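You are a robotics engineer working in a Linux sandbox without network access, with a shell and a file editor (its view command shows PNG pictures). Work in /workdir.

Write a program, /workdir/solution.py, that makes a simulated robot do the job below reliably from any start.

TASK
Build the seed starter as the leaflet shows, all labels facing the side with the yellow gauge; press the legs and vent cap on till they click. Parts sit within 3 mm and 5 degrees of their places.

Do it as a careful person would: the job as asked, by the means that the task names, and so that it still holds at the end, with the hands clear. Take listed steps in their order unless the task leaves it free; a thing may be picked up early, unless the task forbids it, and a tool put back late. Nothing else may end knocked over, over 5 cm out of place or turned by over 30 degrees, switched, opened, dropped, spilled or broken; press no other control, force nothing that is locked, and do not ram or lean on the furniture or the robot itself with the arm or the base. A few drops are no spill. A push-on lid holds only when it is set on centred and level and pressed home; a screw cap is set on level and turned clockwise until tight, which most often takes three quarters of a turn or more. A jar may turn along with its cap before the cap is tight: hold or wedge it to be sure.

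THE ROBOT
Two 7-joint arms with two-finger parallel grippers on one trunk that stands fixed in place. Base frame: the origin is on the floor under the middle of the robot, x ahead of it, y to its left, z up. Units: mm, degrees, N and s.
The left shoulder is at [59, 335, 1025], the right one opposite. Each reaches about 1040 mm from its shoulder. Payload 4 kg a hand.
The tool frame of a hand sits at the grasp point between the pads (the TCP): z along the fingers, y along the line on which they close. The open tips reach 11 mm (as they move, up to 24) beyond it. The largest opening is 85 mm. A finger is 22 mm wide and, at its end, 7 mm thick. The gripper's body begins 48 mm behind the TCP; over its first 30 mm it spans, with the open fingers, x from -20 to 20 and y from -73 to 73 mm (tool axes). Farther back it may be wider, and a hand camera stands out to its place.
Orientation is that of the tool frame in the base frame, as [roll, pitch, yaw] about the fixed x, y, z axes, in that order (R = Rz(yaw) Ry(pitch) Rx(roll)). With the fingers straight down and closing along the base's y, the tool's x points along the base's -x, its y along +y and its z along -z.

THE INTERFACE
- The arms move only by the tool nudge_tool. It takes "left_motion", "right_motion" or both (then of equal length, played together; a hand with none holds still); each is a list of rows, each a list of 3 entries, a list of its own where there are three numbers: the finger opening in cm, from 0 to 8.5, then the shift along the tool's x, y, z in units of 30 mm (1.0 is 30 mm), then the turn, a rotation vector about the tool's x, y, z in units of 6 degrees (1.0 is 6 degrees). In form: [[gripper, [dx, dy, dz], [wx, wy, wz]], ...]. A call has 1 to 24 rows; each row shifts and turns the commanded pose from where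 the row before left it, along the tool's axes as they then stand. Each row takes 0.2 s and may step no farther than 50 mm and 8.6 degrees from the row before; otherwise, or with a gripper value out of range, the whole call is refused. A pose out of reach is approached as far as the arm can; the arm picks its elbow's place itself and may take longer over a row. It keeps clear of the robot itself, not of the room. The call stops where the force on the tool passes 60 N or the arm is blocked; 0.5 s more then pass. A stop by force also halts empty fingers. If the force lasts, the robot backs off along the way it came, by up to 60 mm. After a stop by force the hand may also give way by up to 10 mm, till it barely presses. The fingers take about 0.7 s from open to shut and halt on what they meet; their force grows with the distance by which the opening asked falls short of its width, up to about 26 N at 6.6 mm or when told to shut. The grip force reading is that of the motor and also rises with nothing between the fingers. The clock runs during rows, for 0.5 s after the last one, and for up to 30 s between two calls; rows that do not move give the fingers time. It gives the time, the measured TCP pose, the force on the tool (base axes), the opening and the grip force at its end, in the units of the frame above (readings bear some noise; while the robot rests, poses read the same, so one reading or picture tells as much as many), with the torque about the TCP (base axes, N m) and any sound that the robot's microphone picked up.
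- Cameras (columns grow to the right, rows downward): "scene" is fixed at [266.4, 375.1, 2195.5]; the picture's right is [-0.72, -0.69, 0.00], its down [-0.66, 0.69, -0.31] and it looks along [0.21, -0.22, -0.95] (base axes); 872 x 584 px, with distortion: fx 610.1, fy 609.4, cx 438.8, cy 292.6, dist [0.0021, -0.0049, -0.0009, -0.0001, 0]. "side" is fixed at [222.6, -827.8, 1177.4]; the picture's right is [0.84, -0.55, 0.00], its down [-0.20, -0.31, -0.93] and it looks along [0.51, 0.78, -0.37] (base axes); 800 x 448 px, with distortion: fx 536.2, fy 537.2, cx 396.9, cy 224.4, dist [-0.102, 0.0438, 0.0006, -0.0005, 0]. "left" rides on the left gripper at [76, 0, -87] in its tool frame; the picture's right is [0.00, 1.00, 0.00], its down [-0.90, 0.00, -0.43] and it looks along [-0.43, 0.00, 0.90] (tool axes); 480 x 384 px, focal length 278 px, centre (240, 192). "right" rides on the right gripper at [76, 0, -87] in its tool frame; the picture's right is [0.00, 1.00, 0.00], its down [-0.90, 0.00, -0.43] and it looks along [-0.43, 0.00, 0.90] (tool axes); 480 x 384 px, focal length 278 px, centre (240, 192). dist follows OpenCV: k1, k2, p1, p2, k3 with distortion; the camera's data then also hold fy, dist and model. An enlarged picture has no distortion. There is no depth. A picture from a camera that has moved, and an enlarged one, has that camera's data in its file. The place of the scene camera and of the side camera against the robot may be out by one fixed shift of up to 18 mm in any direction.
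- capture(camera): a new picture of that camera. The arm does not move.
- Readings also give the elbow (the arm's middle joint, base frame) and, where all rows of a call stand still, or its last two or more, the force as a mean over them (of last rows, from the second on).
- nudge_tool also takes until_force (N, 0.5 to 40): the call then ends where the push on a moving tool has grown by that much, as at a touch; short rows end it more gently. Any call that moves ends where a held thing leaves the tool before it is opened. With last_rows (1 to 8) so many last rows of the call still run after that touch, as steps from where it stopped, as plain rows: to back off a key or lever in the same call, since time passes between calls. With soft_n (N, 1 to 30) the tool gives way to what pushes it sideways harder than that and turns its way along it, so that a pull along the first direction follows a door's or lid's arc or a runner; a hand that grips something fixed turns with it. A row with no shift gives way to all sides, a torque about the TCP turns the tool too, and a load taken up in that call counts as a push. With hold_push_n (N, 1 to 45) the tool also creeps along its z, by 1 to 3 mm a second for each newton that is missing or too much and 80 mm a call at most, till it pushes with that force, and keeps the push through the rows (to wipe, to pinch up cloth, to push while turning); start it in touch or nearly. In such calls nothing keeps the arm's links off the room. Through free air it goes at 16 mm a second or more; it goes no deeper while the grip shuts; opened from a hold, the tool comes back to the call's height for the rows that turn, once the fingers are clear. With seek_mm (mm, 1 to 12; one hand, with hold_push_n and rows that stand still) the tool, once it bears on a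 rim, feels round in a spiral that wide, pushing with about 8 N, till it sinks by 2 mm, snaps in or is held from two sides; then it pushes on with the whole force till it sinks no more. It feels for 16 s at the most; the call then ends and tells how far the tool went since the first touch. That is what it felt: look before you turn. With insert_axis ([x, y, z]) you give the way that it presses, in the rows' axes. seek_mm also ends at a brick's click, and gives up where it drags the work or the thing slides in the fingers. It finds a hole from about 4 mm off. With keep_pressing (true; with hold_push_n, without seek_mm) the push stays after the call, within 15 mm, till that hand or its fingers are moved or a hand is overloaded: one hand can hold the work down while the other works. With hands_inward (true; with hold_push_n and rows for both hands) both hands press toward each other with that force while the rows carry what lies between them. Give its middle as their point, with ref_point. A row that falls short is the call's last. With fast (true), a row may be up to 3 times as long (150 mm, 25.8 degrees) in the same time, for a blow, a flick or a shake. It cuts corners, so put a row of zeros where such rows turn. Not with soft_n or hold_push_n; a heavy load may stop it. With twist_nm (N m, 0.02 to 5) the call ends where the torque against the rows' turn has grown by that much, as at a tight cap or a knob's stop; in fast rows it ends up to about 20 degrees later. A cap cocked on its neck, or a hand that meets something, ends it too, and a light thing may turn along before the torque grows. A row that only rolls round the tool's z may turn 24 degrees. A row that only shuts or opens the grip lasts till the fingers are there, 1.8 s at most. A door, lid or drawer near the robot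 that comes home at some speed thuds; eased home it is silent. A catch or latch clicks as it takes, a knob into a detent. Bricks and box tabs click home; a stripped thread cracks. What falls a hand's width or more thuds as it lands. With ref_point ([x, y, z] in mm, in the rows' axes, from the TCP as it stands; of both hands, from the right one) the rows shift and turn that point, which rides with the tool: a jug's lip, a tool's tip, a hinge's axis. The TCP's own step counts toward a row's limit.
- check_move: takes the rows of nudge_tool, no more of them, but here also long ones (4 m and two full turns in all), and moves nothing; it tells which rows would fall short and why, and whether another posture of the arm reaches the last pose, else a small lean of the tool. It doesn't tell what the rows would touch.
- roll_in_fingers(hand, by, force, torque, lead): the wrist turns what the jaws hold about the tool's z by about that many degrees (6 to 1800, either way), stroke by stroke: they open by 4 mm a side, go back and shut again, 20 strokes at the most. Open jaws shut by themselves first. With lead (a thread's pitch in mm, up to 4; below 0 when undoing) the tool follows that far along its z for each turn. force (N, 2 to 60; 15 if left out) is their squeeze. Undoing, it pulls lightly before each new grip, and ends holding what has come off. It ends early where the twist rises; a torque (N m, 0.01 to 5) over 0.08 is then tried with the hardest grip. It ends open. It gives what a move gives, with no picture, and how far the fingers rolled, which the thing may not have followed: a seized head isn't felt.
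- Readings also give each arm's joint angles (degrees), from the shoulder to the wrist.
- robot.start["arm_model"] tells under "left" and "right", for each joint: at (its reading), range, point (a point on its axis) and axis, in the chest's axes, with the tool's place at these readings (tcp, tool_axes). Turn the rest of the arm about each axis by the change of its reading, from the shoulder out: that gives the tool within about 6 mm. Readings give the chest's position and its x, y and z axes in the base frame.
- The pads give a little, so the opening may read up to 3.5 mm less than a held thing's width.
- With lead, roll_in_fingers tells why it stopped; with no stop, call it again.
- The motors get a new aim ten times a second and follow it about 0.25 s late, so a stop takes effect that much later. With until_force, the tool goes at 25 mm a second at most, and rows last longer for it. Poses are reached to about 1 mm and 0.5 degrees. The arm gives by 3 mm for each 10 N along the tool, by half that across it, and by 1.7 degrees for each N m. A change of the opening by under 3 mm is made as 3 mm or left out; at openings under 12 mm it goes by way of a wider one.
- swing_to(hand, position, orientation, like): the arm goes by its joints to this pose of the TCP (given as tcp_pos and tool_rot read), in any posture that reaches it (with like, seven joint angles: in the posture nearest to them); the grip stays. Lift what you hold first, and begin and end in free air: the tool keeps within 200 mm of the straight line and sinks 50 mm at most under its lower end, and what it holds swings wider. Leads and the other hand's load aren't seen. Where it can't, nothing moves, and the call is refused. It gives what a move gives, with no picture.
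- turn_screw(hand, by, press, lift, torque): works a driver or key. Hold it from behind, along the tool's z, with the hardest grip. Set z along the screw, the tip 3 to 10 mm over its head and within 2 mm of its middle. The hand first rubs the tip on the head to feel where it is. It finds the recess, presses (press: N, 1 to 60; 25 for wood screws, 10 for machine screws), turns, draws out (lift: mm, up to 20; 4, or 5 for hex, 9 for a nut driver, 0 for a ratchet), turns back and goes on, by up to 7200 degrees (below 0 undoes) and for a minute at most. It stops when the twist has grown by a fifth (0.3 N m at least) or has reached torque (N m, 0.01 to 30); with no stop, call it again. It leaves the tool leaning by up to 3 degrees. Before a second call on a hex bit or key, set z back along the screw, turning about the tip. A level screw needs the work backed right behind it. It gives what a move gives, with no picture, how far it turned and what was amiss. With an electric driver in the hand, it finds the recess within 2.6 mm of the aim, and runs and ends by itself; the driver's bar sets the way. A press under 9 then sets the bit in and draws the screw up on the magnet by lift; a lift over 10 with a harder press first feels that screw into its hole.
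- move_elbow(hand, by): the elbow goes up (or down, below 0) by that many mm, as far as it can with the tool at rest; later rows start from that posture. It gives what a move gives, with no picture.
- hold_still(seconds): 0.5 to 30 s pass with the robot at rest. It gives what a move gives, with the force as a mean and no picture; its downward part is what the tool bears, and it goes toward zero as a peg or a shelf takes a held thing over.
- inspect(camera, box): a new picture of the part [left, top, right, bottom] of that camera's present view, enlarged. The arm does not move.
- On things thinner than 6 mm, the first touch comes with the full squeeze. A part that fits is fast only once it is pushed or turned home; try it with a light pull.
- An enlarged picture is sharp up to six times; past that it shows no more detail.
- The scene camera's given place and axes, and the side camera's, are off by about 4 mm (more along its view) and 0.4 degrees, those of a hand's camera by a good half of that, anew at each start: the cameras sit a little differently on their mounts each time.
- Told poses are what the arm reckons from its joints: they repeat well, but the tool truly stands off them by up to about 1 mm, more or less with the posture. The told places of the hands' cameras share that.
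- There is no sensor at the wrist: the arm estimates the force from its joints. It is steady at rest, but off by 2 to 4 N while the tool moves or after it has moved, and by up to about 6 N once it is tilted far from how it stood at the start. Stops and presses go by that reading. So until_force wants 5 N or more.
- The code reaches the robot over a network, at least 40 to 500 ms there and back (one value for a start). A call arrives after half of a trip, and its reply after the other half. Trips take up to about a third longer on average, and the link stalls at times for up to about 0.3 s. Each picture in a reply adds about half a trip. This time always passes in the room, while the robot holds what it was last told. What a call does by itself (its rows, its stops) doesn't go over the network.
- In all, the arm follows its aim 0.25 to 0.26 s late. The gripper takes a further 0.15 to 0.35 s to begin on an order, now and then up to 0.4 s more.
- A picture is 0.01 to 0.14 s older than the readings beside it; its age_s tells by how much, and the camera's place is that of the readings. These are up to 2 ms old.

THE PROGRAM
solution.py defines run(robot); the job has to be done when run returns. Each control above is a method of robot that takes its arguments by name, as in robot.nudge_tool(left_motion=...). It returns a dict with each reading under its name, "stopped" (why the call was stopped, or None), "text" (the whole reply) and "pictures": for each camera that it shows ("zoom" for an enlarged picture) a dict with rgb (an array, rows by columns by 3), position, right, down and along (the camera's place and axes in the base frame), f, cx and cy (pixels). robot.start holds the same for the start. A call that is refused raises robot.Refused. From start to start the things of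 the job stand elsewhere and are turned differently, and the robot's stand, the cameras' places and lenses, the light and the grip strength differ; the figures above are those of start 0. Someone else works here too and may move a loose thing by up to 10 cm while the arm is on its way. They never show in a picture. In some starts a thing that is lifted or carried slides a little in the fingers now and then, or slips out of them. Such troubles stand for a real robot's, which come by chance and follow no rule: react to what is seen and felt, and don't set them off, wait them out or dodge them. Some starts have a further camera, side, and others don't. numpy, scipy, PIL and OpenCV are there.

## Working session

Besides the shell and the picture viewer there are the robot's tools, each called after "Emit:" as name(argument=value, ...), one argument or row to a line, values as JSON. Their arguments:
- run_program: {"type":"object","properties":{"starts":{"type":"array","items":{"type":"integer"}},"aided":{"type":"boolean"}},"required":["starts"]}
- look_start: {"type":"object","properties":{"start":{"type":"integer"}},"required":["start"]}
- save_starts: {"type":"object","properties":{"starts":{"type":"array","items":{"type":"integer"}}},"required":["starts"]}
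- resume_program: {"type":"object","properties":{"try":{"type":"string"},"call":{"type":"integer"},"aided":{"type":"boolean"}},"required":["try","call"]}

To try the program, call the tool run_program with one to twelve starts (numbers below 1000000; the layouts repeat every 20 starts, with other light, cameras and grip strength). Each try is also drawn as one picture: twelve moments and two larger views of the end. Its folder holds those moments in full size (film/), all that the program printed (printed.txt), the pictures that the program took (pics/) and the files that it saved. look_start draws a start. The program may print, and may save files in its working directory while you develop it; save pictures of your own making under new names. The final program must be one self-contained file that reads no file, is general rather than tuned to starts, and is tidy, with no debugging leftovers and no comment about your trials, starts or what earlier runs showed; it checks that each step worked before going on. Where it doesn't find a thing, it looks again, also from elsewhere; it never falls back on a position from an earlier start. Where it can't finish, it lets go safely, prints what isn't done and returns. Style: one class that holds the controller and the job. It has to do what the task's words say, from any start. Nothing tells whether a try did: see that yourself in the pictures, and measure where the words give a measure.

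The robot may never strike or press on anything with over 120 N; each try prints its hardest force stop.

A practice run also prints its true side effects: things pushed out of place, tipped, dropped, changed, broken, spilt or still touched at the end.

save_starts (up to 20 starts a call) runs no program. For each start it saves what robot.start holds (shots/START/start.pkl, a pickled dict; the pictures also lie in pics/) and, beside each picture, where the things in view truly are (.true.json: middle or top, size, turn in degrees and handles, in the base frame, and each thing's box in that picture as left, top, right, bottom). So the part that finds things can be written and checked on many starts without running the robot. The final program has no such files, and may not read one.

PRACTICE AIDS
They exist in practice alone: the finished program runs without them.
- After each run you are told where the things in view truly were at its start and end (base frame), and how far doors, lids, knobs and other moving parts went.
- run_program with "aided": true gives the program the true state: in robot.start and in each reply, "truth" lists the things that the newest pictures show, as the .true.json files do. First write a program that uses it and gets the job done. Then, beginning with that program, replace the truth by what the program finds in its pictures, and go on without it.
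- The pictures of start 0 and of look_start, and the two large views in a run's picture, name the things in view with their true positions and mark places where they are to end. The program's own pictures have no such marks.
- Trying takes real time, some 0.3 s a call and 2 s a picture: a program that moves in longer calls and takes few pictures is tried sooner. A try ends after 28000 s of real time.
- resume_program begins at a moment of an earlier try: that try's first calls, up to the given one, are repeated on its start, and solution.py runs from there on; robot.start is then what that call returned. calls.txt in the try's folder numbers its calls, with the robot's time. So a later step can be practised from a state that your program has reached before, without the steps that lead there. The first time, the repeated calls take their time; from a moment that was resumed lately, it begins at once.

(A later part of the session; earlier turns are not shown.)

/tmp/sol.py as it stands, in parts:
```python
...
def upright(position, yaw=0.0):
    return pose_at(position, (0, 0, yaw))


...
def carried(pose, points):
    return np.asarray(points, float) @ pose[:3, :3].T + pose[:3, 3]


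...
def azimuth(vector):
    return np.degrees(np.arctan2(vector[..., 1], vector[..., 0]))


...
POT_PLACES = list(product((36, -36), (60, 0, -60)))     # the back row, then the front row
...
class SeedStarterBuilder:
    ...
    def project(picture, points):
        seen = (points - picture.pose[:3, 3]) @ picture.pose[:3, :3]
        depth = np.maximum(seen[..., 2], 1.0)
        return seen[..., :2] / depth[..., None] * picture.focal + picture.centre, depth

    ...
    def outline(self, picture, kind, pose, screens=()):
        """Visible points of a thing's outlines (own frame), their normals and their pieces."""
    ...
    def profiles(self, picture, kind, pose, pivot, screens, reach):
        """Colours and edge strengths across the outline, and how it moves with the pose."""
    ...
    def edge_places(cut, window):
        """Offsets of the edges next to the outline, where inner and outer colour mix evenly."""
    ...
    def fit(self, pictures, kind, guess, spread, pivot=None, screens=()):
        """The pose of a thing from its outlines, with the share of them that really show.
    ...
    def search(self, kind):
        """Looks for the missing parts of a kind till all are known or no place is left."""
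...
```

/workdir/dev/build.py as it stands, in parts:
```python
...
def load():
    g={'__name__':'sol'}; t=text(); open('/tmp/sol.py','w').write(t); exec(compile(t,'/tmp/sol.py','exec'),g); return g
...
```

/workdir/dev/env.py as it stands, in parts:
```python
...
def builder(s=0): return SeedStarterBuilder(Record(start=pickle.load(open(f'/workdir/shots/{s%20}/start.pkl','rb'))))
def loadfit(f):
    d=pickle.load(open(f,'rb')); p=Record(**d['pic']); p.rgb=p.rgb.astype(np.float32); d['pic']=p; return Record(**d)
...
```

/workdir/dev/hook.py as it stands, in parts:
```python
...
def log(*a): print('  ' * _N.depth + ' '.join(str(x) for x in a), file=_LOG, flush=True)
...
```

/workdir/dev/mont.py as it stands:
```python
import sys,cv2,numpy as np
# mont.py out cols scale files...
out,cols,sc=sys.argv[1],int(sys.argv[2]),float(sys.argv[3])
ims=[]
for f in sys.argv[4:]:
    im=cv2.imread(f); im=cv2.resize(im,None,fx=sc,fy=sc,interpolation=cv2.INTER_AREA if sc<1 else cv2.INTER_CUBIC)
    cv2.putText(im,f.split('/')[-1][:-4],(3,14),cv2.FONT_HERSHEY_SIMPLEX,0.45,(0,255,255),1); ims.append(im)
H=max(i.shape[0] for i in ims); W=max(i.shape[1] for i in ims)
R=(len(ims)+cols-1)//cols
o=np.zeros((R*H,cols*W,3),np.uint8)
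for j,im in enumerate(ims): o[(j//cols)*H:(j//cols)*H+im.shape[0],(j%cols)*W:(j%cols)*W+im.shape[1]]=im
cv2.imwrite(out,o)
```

View /tmp/m.png

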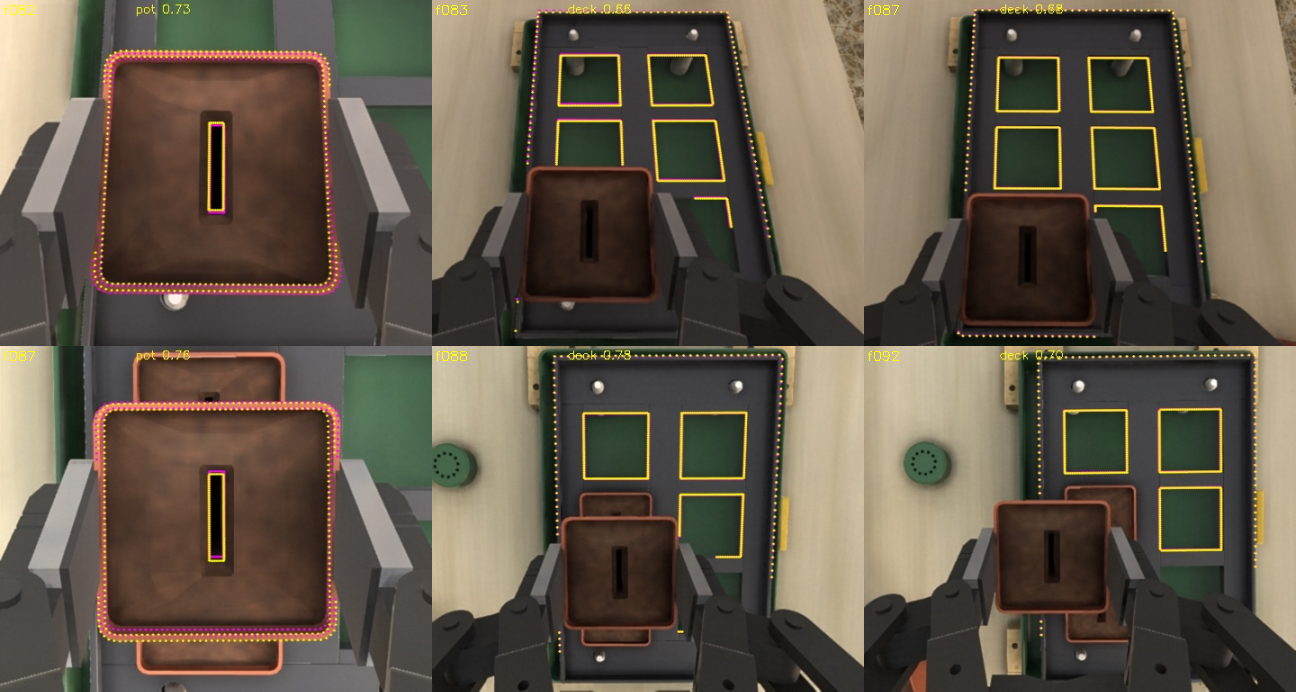

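```bash
cd /workdir && L=runs/016_start34/log.txt; grep -n "> install\|tick_off" $L | sed -n 1,12p | cut -c1-150; n=$(grep -n "> install deck" $L | head -1 | cut -d: -f1); m=$(grep -n "> install pot" $L | head -1 | cut -d: -f1); sed -n "${n},${m}p" $L | grep -v "check_load\|< feel\|> feel\|> pick" | cut -c1-150 | head -60; grep -n "HEARD\|pressed" $L | head
```

```text
55:> install leg[715.2 -182.2 744.5 | yaw -0.0 tilt 0.0] @44 t=99
84:    > tick_off leg[715.8 -182.0 745.7 | yaw -0.0 tilt 0.0] leg[715.2 -182.2 744.5 | yaw -0.0 tilt 0.0] @85 t=191
85:> install leg[715.3 21.8 744.5 | yaw -0.0 tilt 0.0] @85 t=191
112:    > tick_off leg[716.3 20.9 745.6 | yaw -45.1 tilt 0.1] leg[715.3 21.8 744.5 | yaw -0.0 tilt 0.0] @119 t=254
113:> install leg[615.2 -182.1 744.5 | yaw -0.0 tilt 0.0] @119 t=254
148:    > tick_off leg[616.3 -183.3 746.1 | yaw 29.9 tilt 0.1] leg[615.2 -182.1 744.5 | yaw -0.0 tilt 0.0] @160 t=352
149:> install leg[615.3 21.9 744.5 | yaw -0.0 tilt 0.0] @160 t=352
191:    > tick_off leg[617.5 20.8 745.7 | yaw -0.1 tilt 0.1] leg[615.3 21.9 744.5 | yaw -0.0 tilt 0.0] @210 t=466
192:> install deck[665.3 -80.2 784.5 | yaw -0.0 tilt 0.0] @210 t=466
285:    > tick_off deck[667.0 -80.8 786.6 | yaw 179.7 tilt 0.6] deck[665.3 -80.2 784.5 | yaw -0.0 tilt 0.0] @287 t=591
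286:> install pot[701.3 -20.2 744.5 | yaw -0.0 tilt 0.0] @287 t=591
304:    > tick_off pot[703.2 -21.5 745.2 | yaw 179.6 tilt 0.4] pot[701.3 -20.2 744.5 | yaw -0.0 tilt 0.0] @308 t=634
> install deck[665.3 -80.2 784.5 | yaw -0.0 tilt 0.0] @210 t=466
    f062 deck 0.94 [773.2 -480.1 756.5 | yaw 12.6 tilt 2.5] d [-1.  -0.5  4.9] [ 1.1 -0.6  0.1]
      miss before [ 0.4  -0.72] after [-0.9  -0.12] rot [ 0.17 -0.01 -0.04] F [3.5 0.4 3.5] w 40.4
      held w 23.2 F [ 1.5 -0.1  5.5]
  < pick plan(right cost 0.5 lean 20 w 24 play 16 drop 0)
  > lower_load right deck[665.3 -80.2 784.5 | yaw -0.0 tilt 0.0] [0.0 -0.0 0.0 | yaw 180.0 tilt 0.0] 0 @225 t=496
      f063 deck 0.90 [665.5 -81.3 807.8 | yaw 179.8 tilt 0.5] d [ 0.1  0.3 -1.9] [ 0.2 -0.4 -0.2]
    f064 leg 0.00 [715.8 -181.9 744.5 | yaw -0.0 tilt 0.0] d [-0.  0.  0.] [ 0.  0. -0.]
    f065 leg 1.00 [717.1 20.6 744.5 | yaw -0.0 tilt 0.0] d [ 0.8 -0.3  0. ] [ 0.  0. -0.]
    f066 leg 0.00 [616.3 -183.4 744.5 | yaw -0.0 tilt 0.0] d [-0.  0.  0.] [ 0.  0. -0.]
    f067 leg 1.00 [616.8 20.5 744.5 | yaw -0.0 tilt 0.0] d [-0.7 -0.2  0. ] [ 0. -0.  0.]
      miss before [-0.43 -0.43] after [-0.33  0.07] rot [-0.22 -0.25  0.32] F [ 0.6 -1.3  0.9] w 23.2
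  > check_seat right deck[666.3 -81.1 785.1 | yaw -179.6 tilt 0.3] deck[665.3 -80.2 784.5 | yaw -0.0 tilt 0.0] @233 t=515
    f068 deck 0.89 [667.0 -81.2 787.9 | yaw -179.7 tilt 0.5] d [0.5 0.  3.4] [-0.5  0.1  0.3]
    f069 pot 0.00 [832.5 65.1 740.3 | yaw 145.4 tilt 0.6] d [0. 0. 0.] [ 0. -0. -0.]
    f070 pot 0.00 [598.8 126.2 740.2 | yaw 108.1 tilt 0.2] d [ 0. -0.  0.] [ 0. -0. -0.]
    f071 pot 0.48 [498.4 33.6 740.1 | yaw 131.4 tilt 0.1] d [ 0.2  0.8 -0. ] [ 0.  -0.  -0.1]
    f072 deck 0.83 [666.6 -81.0 787.4 | yaw -179.6 tilt 1.0] d [-0.4  0.  -0.5] [ 1.5 -0.1  0.1]
      miss before [ 0.08 -0.21] after [-0.32  0.09] rot [ 0.22 -0.03 -0.09] F [-1.1 -1.3  1.5] w 40.0
      held w 23.2 F [-1.2 -1.1  1.4]
  < pick plan(right cost 0.0 lean 0 w 24 play 16 drop 0)
  > lower_load right deck[665.3 -80.2 784.5 | yaw -0.0 tilt 0.0] [0.0 0.0 0.0 | yaw 180.0 tilt 0.0] 0 @244 t=531
      f073 deck 0.80 [666.8 -81.0 807.7 | yaw 179.9 tilt 2.2] d [-0.2  0.1 -1.5] [-0.1  2.1  0. ]
      f074 deck 0.81 [666.8 -81.0 807.7 | yaw 179.9 tilt 2.3] d [-0.2  0.1 -1.5] [-0.1  2.2  0. ]
      f075 deck 0.81 [666.8 -81.0 807.7 | yaw 179.9 tilt 2.3] d [-0.2  0.1 -1.5] [-0.1  2.2  0. ]
    f076 leg 0.00 [715.8 -182.2 744.5 | yaw -0.0 tilt 0.0] d [0. 0. 0.] [ 0.  0. -0.]
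    f077 leg 0.00 [717.1 20.6 744.5 | yaw -0.0 tilt 0.0] d [0. 0. 0.] [ 0.  0. -0.]
    f078 leg 0.00 [616.3 -183.6 744.5 | yaw -0.0 tilt 0.0] d [-0. -0.  0.] [ 0.  0. -0.]
    f079 leg 0.00 [616.8 20.5 744.5 | yaw -0.0 tilt 0.0] d [-0.  0.  0.] [ 0.  0. -0.]
      miss before [0.29 0.04] after [-0.11  0.44] rot [-0.34 -0.16 -0.06] F [ 1.1 -1.5  2.1] w 23.2
  > check_seat right deck[666.4 -80.8 785.9 | yaw 179.9 tilt 0.2] deck[665.3 -80.2 784.5 | yaw -0.0 tilt 0.0] @251 t=542
    f080 deck 0.80 [666.7 -80.0 787.0 | yaw -179.9 tilt 0.8] d [0.2 1.1 2.5] [ 0.8 -0.1  0.1]
    f081 deck 0.79 [666.7 -80.0 787.1 | yaw -179.9 tilt 0.7] d [0.1 1.1 2.6] [ 0.7 -0.1  0.1]
    f082 pot 0.00 [832.5 65.1 740.3 | yaw 145.4 tilt 0.6] d [0. 0. 0.] [ 0. -0. -0.]
    f083 pot 0.00 [598.8 126.2 740.2 | yaw 108.1 tilt 0.2] d [ 0. -0.  0.] [ 0. -0. -0.]
    f084 deck 0.79 [666.8 -80.3 787.4 | yaw -179.9 tilt 1.0] d [ 0.1 -0.3  0.4] [0.2 0.1 0. ]
      miss before [ 0.1  -0.19] after [-0.4  -0.49] rot [-0.11  0.11 -0.37] F [ 1.5 -0.6  0. ] w 40.8
      held w 23.2 F [ 1.6 -0.6  0.2]
  < pick plan(right cost 0.0 lean 0 w 24 play 16 drop 0)
  > lower_load right deck[665.3 -80.2 784.5 | yaw -0.0 tilt 0.0] [0.0 0.0 0.0 | yaw 180.0 tilt 0.0] 0 @261 t=556
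      f085 deck 0.83 [666.7 -80.6 807.9 | yaw -179.5 tilt 1.7] d [ 0.1 -0.1 -2. ] [-0.2  2.   0.2]
      f086 deck 0.84 [666.7 -80.6 807.8 | yaw -179.5 tilt 1.7] d [ 0.1 -0.1 -2. ] [-0.2  2.   0.2]
      f087 deck 0.84 [666.7 -80.6 807.8 | yaw -179.5 tilt 1.6] d [ 0.1 -0.1 -2.1] [-0.2  2.   0.2]
    f088 leg 0.00 [715.8 -182.2 744.5 | yaw -0.0 tilt 0.0] d [0. 0. 0.] [ 0.  0. -0.]
    f089 leg 0.00 [717.1 20.6 744.5 | yaw -0.0 tilt 0.0] d [0. 0. 0.] [ 0.  0. -0.]
    f090 leg 0.00 [616.3 -183.6 744.5 | yaw -0.0 tilt 0.0] d [-0. -0.  0.] [ 0.  0. -0.]
    f091 leg 0.00 [616.8 20.5 744.5 | yaw -0.0 tilt 0.0] d [-0.  0.  0.] [ 0.  0. -0.]
      miss before [0.21 0.49] after [0.31 0.79] rot [-0.33 -0.18 -0.1 ] F [1.1 1.2 2.2] w 23.2
  > check_seat right deck[666.8 -80.4 785.8 | yaw 179.9 tilt 0.2] deck[665.3 -80.2 784.5 | yaw -0.0 tilt 0.0] @268 t=566
    f092 deck 0.82 [666.7 -80.8 787.2 | yaw 179.7 tilt 0.8] d [0.2 0.2 2.7] [ 0.8  0.1 -0.3]
    f093 deck 0.82 [666.7 -80.8 787.2 | yaw 179.7 tilt 0.8] d [0.2 0.2 2.7] [ 0.8  0.1 -0.3]
    f094 pot 0.00 [832.5 65.1 740.3 | yaw 145.4 tilt 0.6] d [0. 0. 0.] [ 0. -0. -0.]
    f095 pot 0.00 [598.8 126.2 740.2 | yaw 108.1 tilt 0.2] d [ 0. -0.  0.] [ 0. -0. -0.]
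    f096 deck 0.78 [666.8 -80.4 787.0 | yaw 179.6 tilt 0.7] d [ 0.1  0.5 -0.3] [-0.  -0.1 -0.1]
      miss before [-0.11  0.58] after [ 0.19 -0.32] rot [0.08 0.16 0.04] F [ 2.2 -2.7  2.4] w 40.0
      held w 23.2 F [ 2.2 -2.4  2.5]
  < pick plan(right cost 0.0 lean 0 w 24 play 16 drop 0)
  > lower_load right deck[665.3 -80.2 784.5 | yaw -0.0 tilt 0.0] [0.0 0.0 0.0 | yaw 180.0 tilt 0.0] 0 @278 t=579
      f097 deck 0.86 [666.4 -81.3 809.1 | yaw 179.8 tilt 2.2] d [-0.6 -0.1 -1.2] [-0.4  1.9  0.2]
      f098 deck 0.86 [666.4 -81.3 809.1 | yaw 179.8 tilt 2.2] d [-0.6 -0.1 -1.2] [-0.4  2.   0.2]
79:    HEARD snap @80
81:    pressed [ 0.3 -0.3 -1.2] rot [ 0.3 -0.8  0.1] F [-0.4 -0.4  4.1] w 16.1
106:    HEARD snap @114
108:    pressed [ 0.7 -0.2 -1.1] rot [-0.43 -0.84  0.05] F [-0.7 -0.3  2.2] w 16.1
143:    HEARD snap @155
145:    pressed [-0.6 -0.2 -1.1] rot [ 0.05 -0.19  0.  ] F [ 1.2 -0.2  3.5] w 15.6
185:    HEARD snap @205
187:    pressed [-0.1  0.1 -1. ] rot [-0.1 -0.2  0.1] F [-2.   0.7  1.9] w 15.6
1185:    pressed [-0.6 -1.4 -2.6] rot [ 0.3  -0.09  0.18] F [ 1.  -1.   5.8] w 37.9
1192:      pressed [-1.6  2.  -2.6] rot [ 0.79 -0.76  0.2 ] F [-0.4 -2.4  7. ] w 0.0
```

View /workdir/runs/016_start34/film.png

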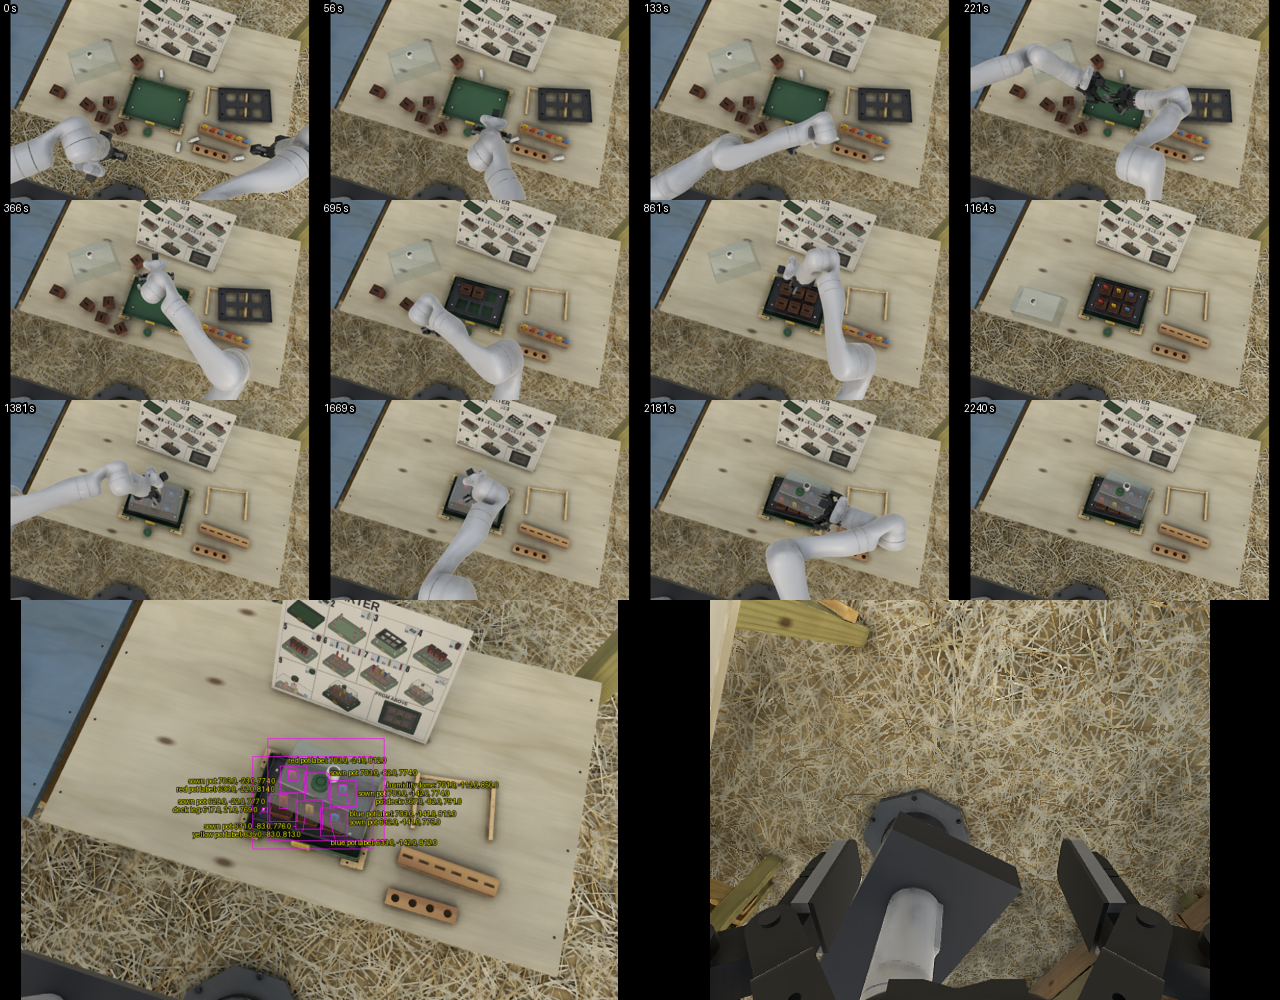

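```bash
cd /workdir && L=runs/016_start34/log.txt; n=$(grep -n "> install dome" $L | head -1 | cut -d: -f1); sed -n "${n},$((n+42))p" $L | grep -v "check_load\|< feel\|> feel\|> pick" | cut -c1-130; echo; for k in leg deck pot label dome cap; do echo -n "$k: "; for s in 20 23 26 31 34 38; do grep "tick_off [a-z ]*$k\[" runs/016_start$s/log.txt | sed 's/.*tick_off [a-z ]*\[//' | awk '{s+=$3; n++} END{if(n) printf "%.1f ", s/n}'; done; echo; done
```

```text
> install dome[665.3 -80.2 790.0 | yaw -0.0 tilt 0.0] @522 t=1021
    f178 dome 0.72 [778.8 275.5 741.0 | yaw 36.9 tilt 0.2] d [-0.6  0.3  0.9] [0.1 0.2 0.2]
      miss before [-0.09 -0.02] after [-0.19 -0.22] rot [ 0.06  0.14 -0.01] F [ 1.6  1.6 -0.8] w 46.4
      held w 28.8 F [1.8 3.  0. ]
  < pick plan(left cost 0.3 lean 20 w 30 play 16 drop 0)
  > lower_load left dome[665.3 -80.2 790.0 | yaw -0.0 tilt 0.0] [0.0 -0.0 0.0 | yaw -0.0 tilt 0.0] 0 @534 t=1047
      f179 dome 0.83 [667.6 -81.4 867.6 | yaw -1.5 tilt 0.1] d [-0.2  0.3  0.6] [-0.1  0.1 -1.1]
      f180 dome 0.82 [667.6 -81.4 867.6 | yaw -1.5 tilt 0.1] d [-0.2  0.3  0.7] [-0.1  0.1 -1.1]
      f181 dome 0.87 [668.3 -82.2 867.8 | yaw -1.5 tilt 0.6] d [-0.1  0.3  0.9] [-0.1 -0.5 -1.1]
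    f182 pins 1.00 [666.7 -81.5 784.5 | yaw -0.1 tilt 0.0] d [-0.9  0.3 -0. ] [-0.  -0.   0.5]
      miss before [0.61 0.46] after [ 0.71 -1.14] rot [-0.2  -0.41 -0.02] F [-0.3 -1.  -1. ] w 28.8
      f183 dome 0.86 [666.1 -81.0 866.5 | yaw -0.2 tilt 0.2] d [ 0.  -0.3 -0.2] [ 0.2 -0.3 -0.1]
      f184 dome 0.88 [666.4 -81.4 866.5 | yaw -0.2 tilt 0.1] d [ 0.1 -0.3 -0.3] [ 0.2 -0.6 -0.1]
      f185 dome 0.86 [666.6 -81.6 866.9 | yaw -0.0 tilt 0.2] d [ 0.2 -0.3  0.2] [ 0.2 -0.7  0.1]
    f186 pins 1.00 [666.6 -81.4 784.5 | yaw -0.1 tilt 0.0] d [-0.1  0.1 -0. ] [-0. -0.  0.]
      miss before [-0.39  0.04] after [ 0.31 -0.96] rot [-0.11 -0.39 -0.18] F [-1.3  1.5 -1.9] w 28.8
      f187 dome 0.85 [668.7 -83.8 867.0 | yaw 0.8 tilt 1.5] d [0.4 0.1 0.6] [ 0.1 -1.2  0.5]
      f188 dome 0.88 [668.7 -83.8 866.9 | yaw 0.7 tilt 1.5] d [0.4 0.1 0.4] [ 0.2 -1.2  0.4]
      f189 dome 0.85 [668.7 -83.8 866.9 | yaw 0.7 tilt 1.5] d [0.4 0.1 0.5] [ 0.2 -1.2  0.4]
    f190 pins 1.00 [666.6 -81.5 784.4 | yaw -0.0 tilt 0.0] d [-0.  -0.1 -0.1] [-0.   0.   0.1]
      miss before [0.   0.13] after [0.   0.13] rot [-0.01 -0.06 -0.02] F [-0.8  1.3  2.4] w 28.8
      f191 dome 0.82 [664.6 -79.7 866.6 | yaw -0.7 tilt 2.0] d [-0.2  0.1 -1.1] [-0.1  1.9 -0.6]
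      f192 dome 0.84 [664.6 -79.7 866.6 | yaw -0.7 tilt 2.0] d [-0.2  0.1 -1.1] [-0.1  1.9 -0.6]
      f193 dome 0.80 [664.5 -79.8 866.6 | yaw -0.7 tilt 2.0] d [-0.2  0.1 -1.1] [-0.2  1.9 -0.6]
    f194 pins 1.00 [666.5 -81.6 784.5 | yaw -0.0 tilt 0.0] d [-0.1 -0.1 -0. ] [-0. -0.  0.]
      miss before [ 0.99 -0.11] after [-1.11  0.09] rot [-0.13 -0.13  0.09] F [-0.1  0.4  0.6] w 28.8
      f195 dome 0.82 [665.9 -81.7 867.5 | yaw 0.1 tilt 0.3] d [-0.1 -0.4 -0. ] [-0.1  0.2  0. ]

leg: 744.9 745.8 745.8 745.8 745.8 745.9 
deck: 786.9 786.5 786.6 786.4 786.6 787.0 
pot: 744.8 745.5 745.6 745.2 745.4 745.3 
label: 772.6 772.9 772.7 772.8 772.5 772.7 
dome: 789.3 793.3 792.3 792.3 791.5 789.7 
cap: 888.8 889.9 889.8 890.2 889.4 
```

```bash
cd /workdir && R=runs/016_start34; python dev/mont.py /tmp/m.png 3 1 $R/f178.jpg $R/f184.jpg $R/f186.jpg $R/f068.jpg $R/f073.jpg runs/016_start26/$(grep -B3 "tick_off dome" runs/016_start26/log.txt | grep -o "f[0-9]* dome" | tail -1 | cut -d' ' -f1).jpg; grep -A14 "lower_load left dome" runs/016_start26/log.txt | grep -v "check_load\|> feel"| cut -c1-130
```

```text
  > lower_load left dome[615.8 70.5 790.1 | yaw 0.1 tilt 0.0] [0.0 0.0 0.0 | yaw 0.0 tilt 0.0] 0 @457 t=854
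      f143 dome 0.72 [619.4 70.3 868.6 | yaw 0.6 tilt 0.4] d [-0.  -0.1  1. ] [0.2 0.1 0.1]
      f144 dome 0.72 [619.4 70.3 868.6 | yaw 0.7 tilt 0.4] d [-0.  -0.1  1. ] [0.2 0.1 0.1]
      f145 dome 0.72 [619.4 70.3 868.6 | yaw 0.6 tilt 0.4] d [-0.  -0.1  1. ] [0.2 0.1 0.1]
    f146 pins 1.00 [617.2 70.3 784.6 | yaw 0.1 tilt 0.0] d [-0.9  0.1  0.1] [ 0.  -0.   0.1]
    < feel_down 7.42
      miss before [ 1.27 -0.64] after [ 1.27 -0.54] rot [-0.09 -0.27 -0.08] F [-2.2  0.7  0.3] w 28.8
  > check_seat left dome[617.7 70.7 792.5 | yaw 0.1 tilt 0.2] dome[615.8 70.5 790.1 | yaw 0.1 tilt 0.0] @465 t=871
    f147 dome 0.84 [616.7 71.0 792.3 | yaw -0.1 tilt 0.5] d [-0.1  0.5  2.2] [ 0.2  0.4 -0.3]
    f148 dome 0.84 [616.7 71.0 792.3 | yaw -0.1 tilt 0.5] d [-0.1  0.5  2.2] [ 0.2  0.4 -0.3]
    > tick_off dome[616.7 71.0 792.3 | yaw -0.1 tilt 0.5] dome[615.8 70.5 790.1 | yaw 0.1 tilt 0.0] @467 t=872
> install cap[615.8 70.5 886.1 | yaw 0.1 tilt 0.0] @467 t=872
  > pick cap[448.3 -63.4 740.4 | yaw 0.0 tilt 0.1] plan(left cost 0.0 lean 0 w 38 play 16 drop 0) [617.4 70.6 886.1 | yaw -0.1 til[ WARN:0@0.013] global loadsave.cpp:275 findDecoder imread_('runs/016_start26/f.jpg'): can't open/read file: check file path/integrity
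Traceback (most recent call last):
  File "/workdir/dev/mont.py", line 6, in <module>
    im=cv2.imread(f); im=cv2.resize(im,None,fx=sc,fy=sc,interpolation=cv2.INTER_AREA if sc<1 else cv2.INTER_CUBIC)
                         ~~~~~~~~~~^^^^^^^^^^^^^^^^^^^^^^^^^^^^^^^^^^^^^^^^^^^^^^^^^^^^^^^^^^^^^^^^^^^^^^^^^^^^^^^
cv2.error: OpenCV(4.12.0) /io/opencv/modules/imgproc/src/resize.cpp:4208: error: (-215:Assertion failed) !ssize.empty() in function 'resize'
```

View /tmp/m.png

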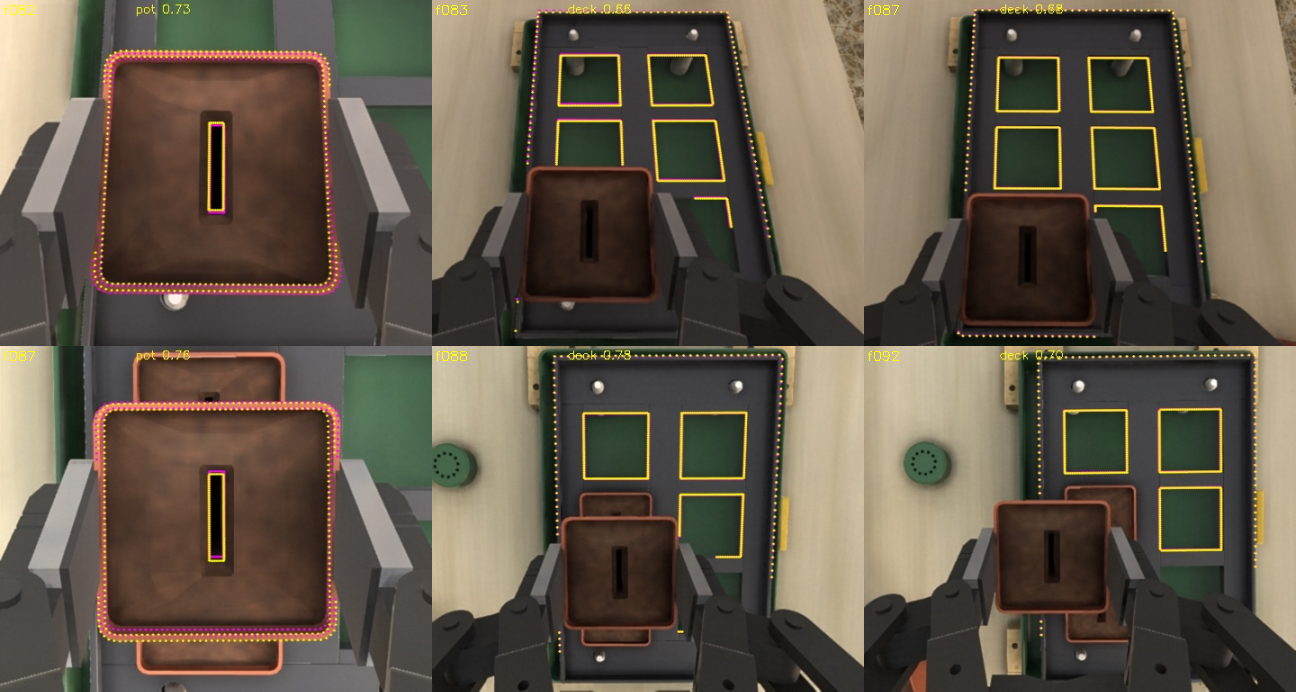

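```bash
cd /workdir && R=runs/016_start34; python dev/mont.py /tmp/m.png 3 1 $R/f178.jpg $R/f184.jpg $R/f186.jpg $R/f068.jpg $R/f073.jpg runs/016_start26/f148.jpg
```

```text
(no output)
```

View /tmp/m.png

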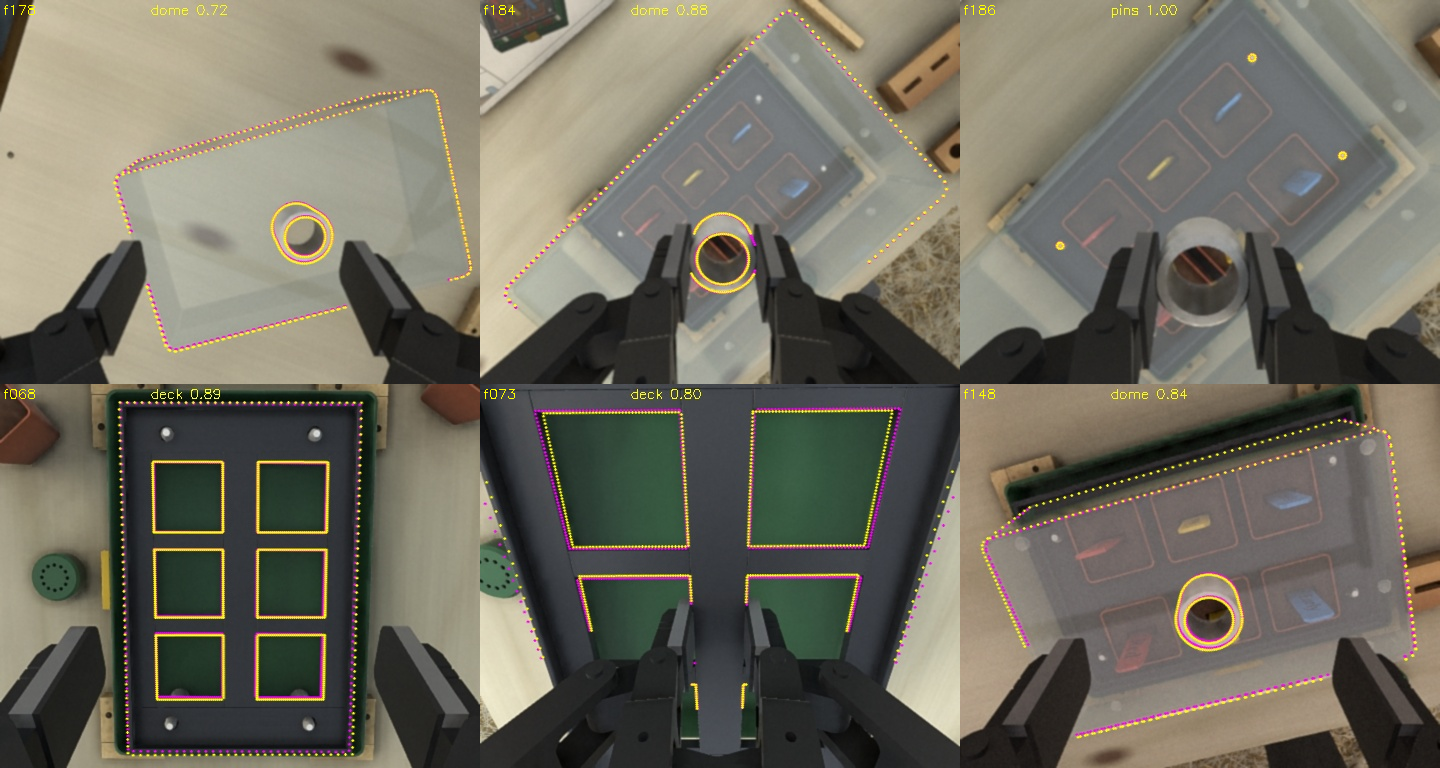

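```bash
cd /workdir && python - <<'EOF'
import json,glob
d=json.load(open('shots/0/pics/000_scene.true.json'))
for t in (d if isinstance(d,list) else d.get('things',d)):
    if isinstance(t,dict) and ('deck' in t['name'] or 'dome' in t['name']): print(t)
EOF
cat > dev/dims4.py <<'EOF'
import sys,re; sys.path.insert(0,'dev')
from env import *
b=builder(0); obs=[]
for s in (20,23,26,31,34,38):
    r=f'runs/016_start{s}'; L=open(r+'/log.txt').read(); table=float(re.search(r'CAL table ([0-9.]+)',L).group(1))
    a=L.index('> install pot'); e=L.index('> install red'); seen=[]
    names=re.findall(r'(f\d+) deck',L[a:e])[:5]+re.findall(r'(f\d+) deck',L[:a])[-1:]
    for n in names:
        f=loadfit(f'{r}/{n}.pkl'); pose=upright((*f.pose[:2,3],786.5),azimuth(f.pose[:3,0]))
        pose,_=b.fit([f.pic],'deck',f.pose,(1,1,3,.5,.5,.5),None,f.screens)
        cut=b.profiles(f.pic,'deck',pose,pose,f.screens,1.5); off,w=b.edge_places(cut,2.5)
        pts,nrm,pc=b.outline(f.pic,'deck',pose,f.screens); px=b.project(f.pic,carried(pose,pts))[0]+nrm*off[:,None]
        k=w>0.3; obs.append((f.pic,pts[k],nrm[k],pc[k],px[k],np.r_[pose[:2,3],azimuth(pose[:3,0])],table))
PL=np.array(POT_PLACES)
def model(p,pts,pc):
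    px,py,hx,hy,zl,zh,ox,oy,zt=p; q=pts.copy(); w=pc>0; c=PL[(pc[w]-1)//2]
    q[w,:2]=c/(36,60)*(px,py)+(pts[w,:2]-c)/24*(hx,hy); q[w,2]=np.where(pts[w,2]<3,zl,zh)
    q[~w]=pts[~w]/(79,120,12)*(ox,oy,zt); return q
p0=np.array([36,60,24,24,2,4.5,79,120,12.])
def res(v,fix):
    out=[(v[:9]-p0)/fix]
    for i,(pic,pts,nrm,pc,px,g,table) in enumerate(obs):
        x=g+v[9+3*i:12+3*i]; T=upright((x[0],x[1],table+43.4),x[2])
        out.append(((b.project(pic,carried(T,model(v[:9],pts,pc)))[0]-px)*nrm).sum(1)/0.4)
    return np.concatenate(out)
for fix in (np.full(9,3.),np.r_[.001,.001,np.full(7,3.)]):
    r=least_squares(res,np.r_[p0,np.zeros(3*len(obs))],loss='soft_l1',args=(fix,)); print(len(obs),r.x[:9],r.cost)
EOF
python dev/dims4.py
```

```text
{'name': 'pot deck', 'centre': [852.0, -336.0, 758.0], 'size': [241.0, 159.0, 13.0], 'yaw': -76.0, 'tilt': 3, 'foot_top_z': [746.0, 771.0], 'box': [411, 85, 506, 182]}
{'name': 'humidity dome', 'centre': [911.0, 409.0, 794.0], 'size': [232.0, 150.0, 109.0], 'yaw': 16.0, 'tilt': 0, 'foot_top_z': [740.0, 849.0], 'box': [175, 261, 291, 357]}
{'name': 'deck leg', 'centre': [694.0, -224.0, 748.0], 'size': [16.0, 16.0, 50.0], 'yaw': 94.0, 'tilt': 90, 'foot_top_z': [740.0, 756.0], 'box': [467, 189, 482, 204]}
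{'name': 'deck leg', 'centre': [557.0, -69.0, 748.0], 'size': [16.0, 16.0, 50.0], 'yaw': 34.0, 'tilt': 90, 'foot_top_z': [740.0, 756.0], 'box': [462, 267, 483, 276]}
36 [ 36.38  60.43  24.56  24.49   0.98   4.76  80.53 121.56  10.77] 33714.637151050265
36 [ 36.08  60.    24.35  24.31   2.6    6.17  79.94 120.69  12.17] 33852.08158661892
```

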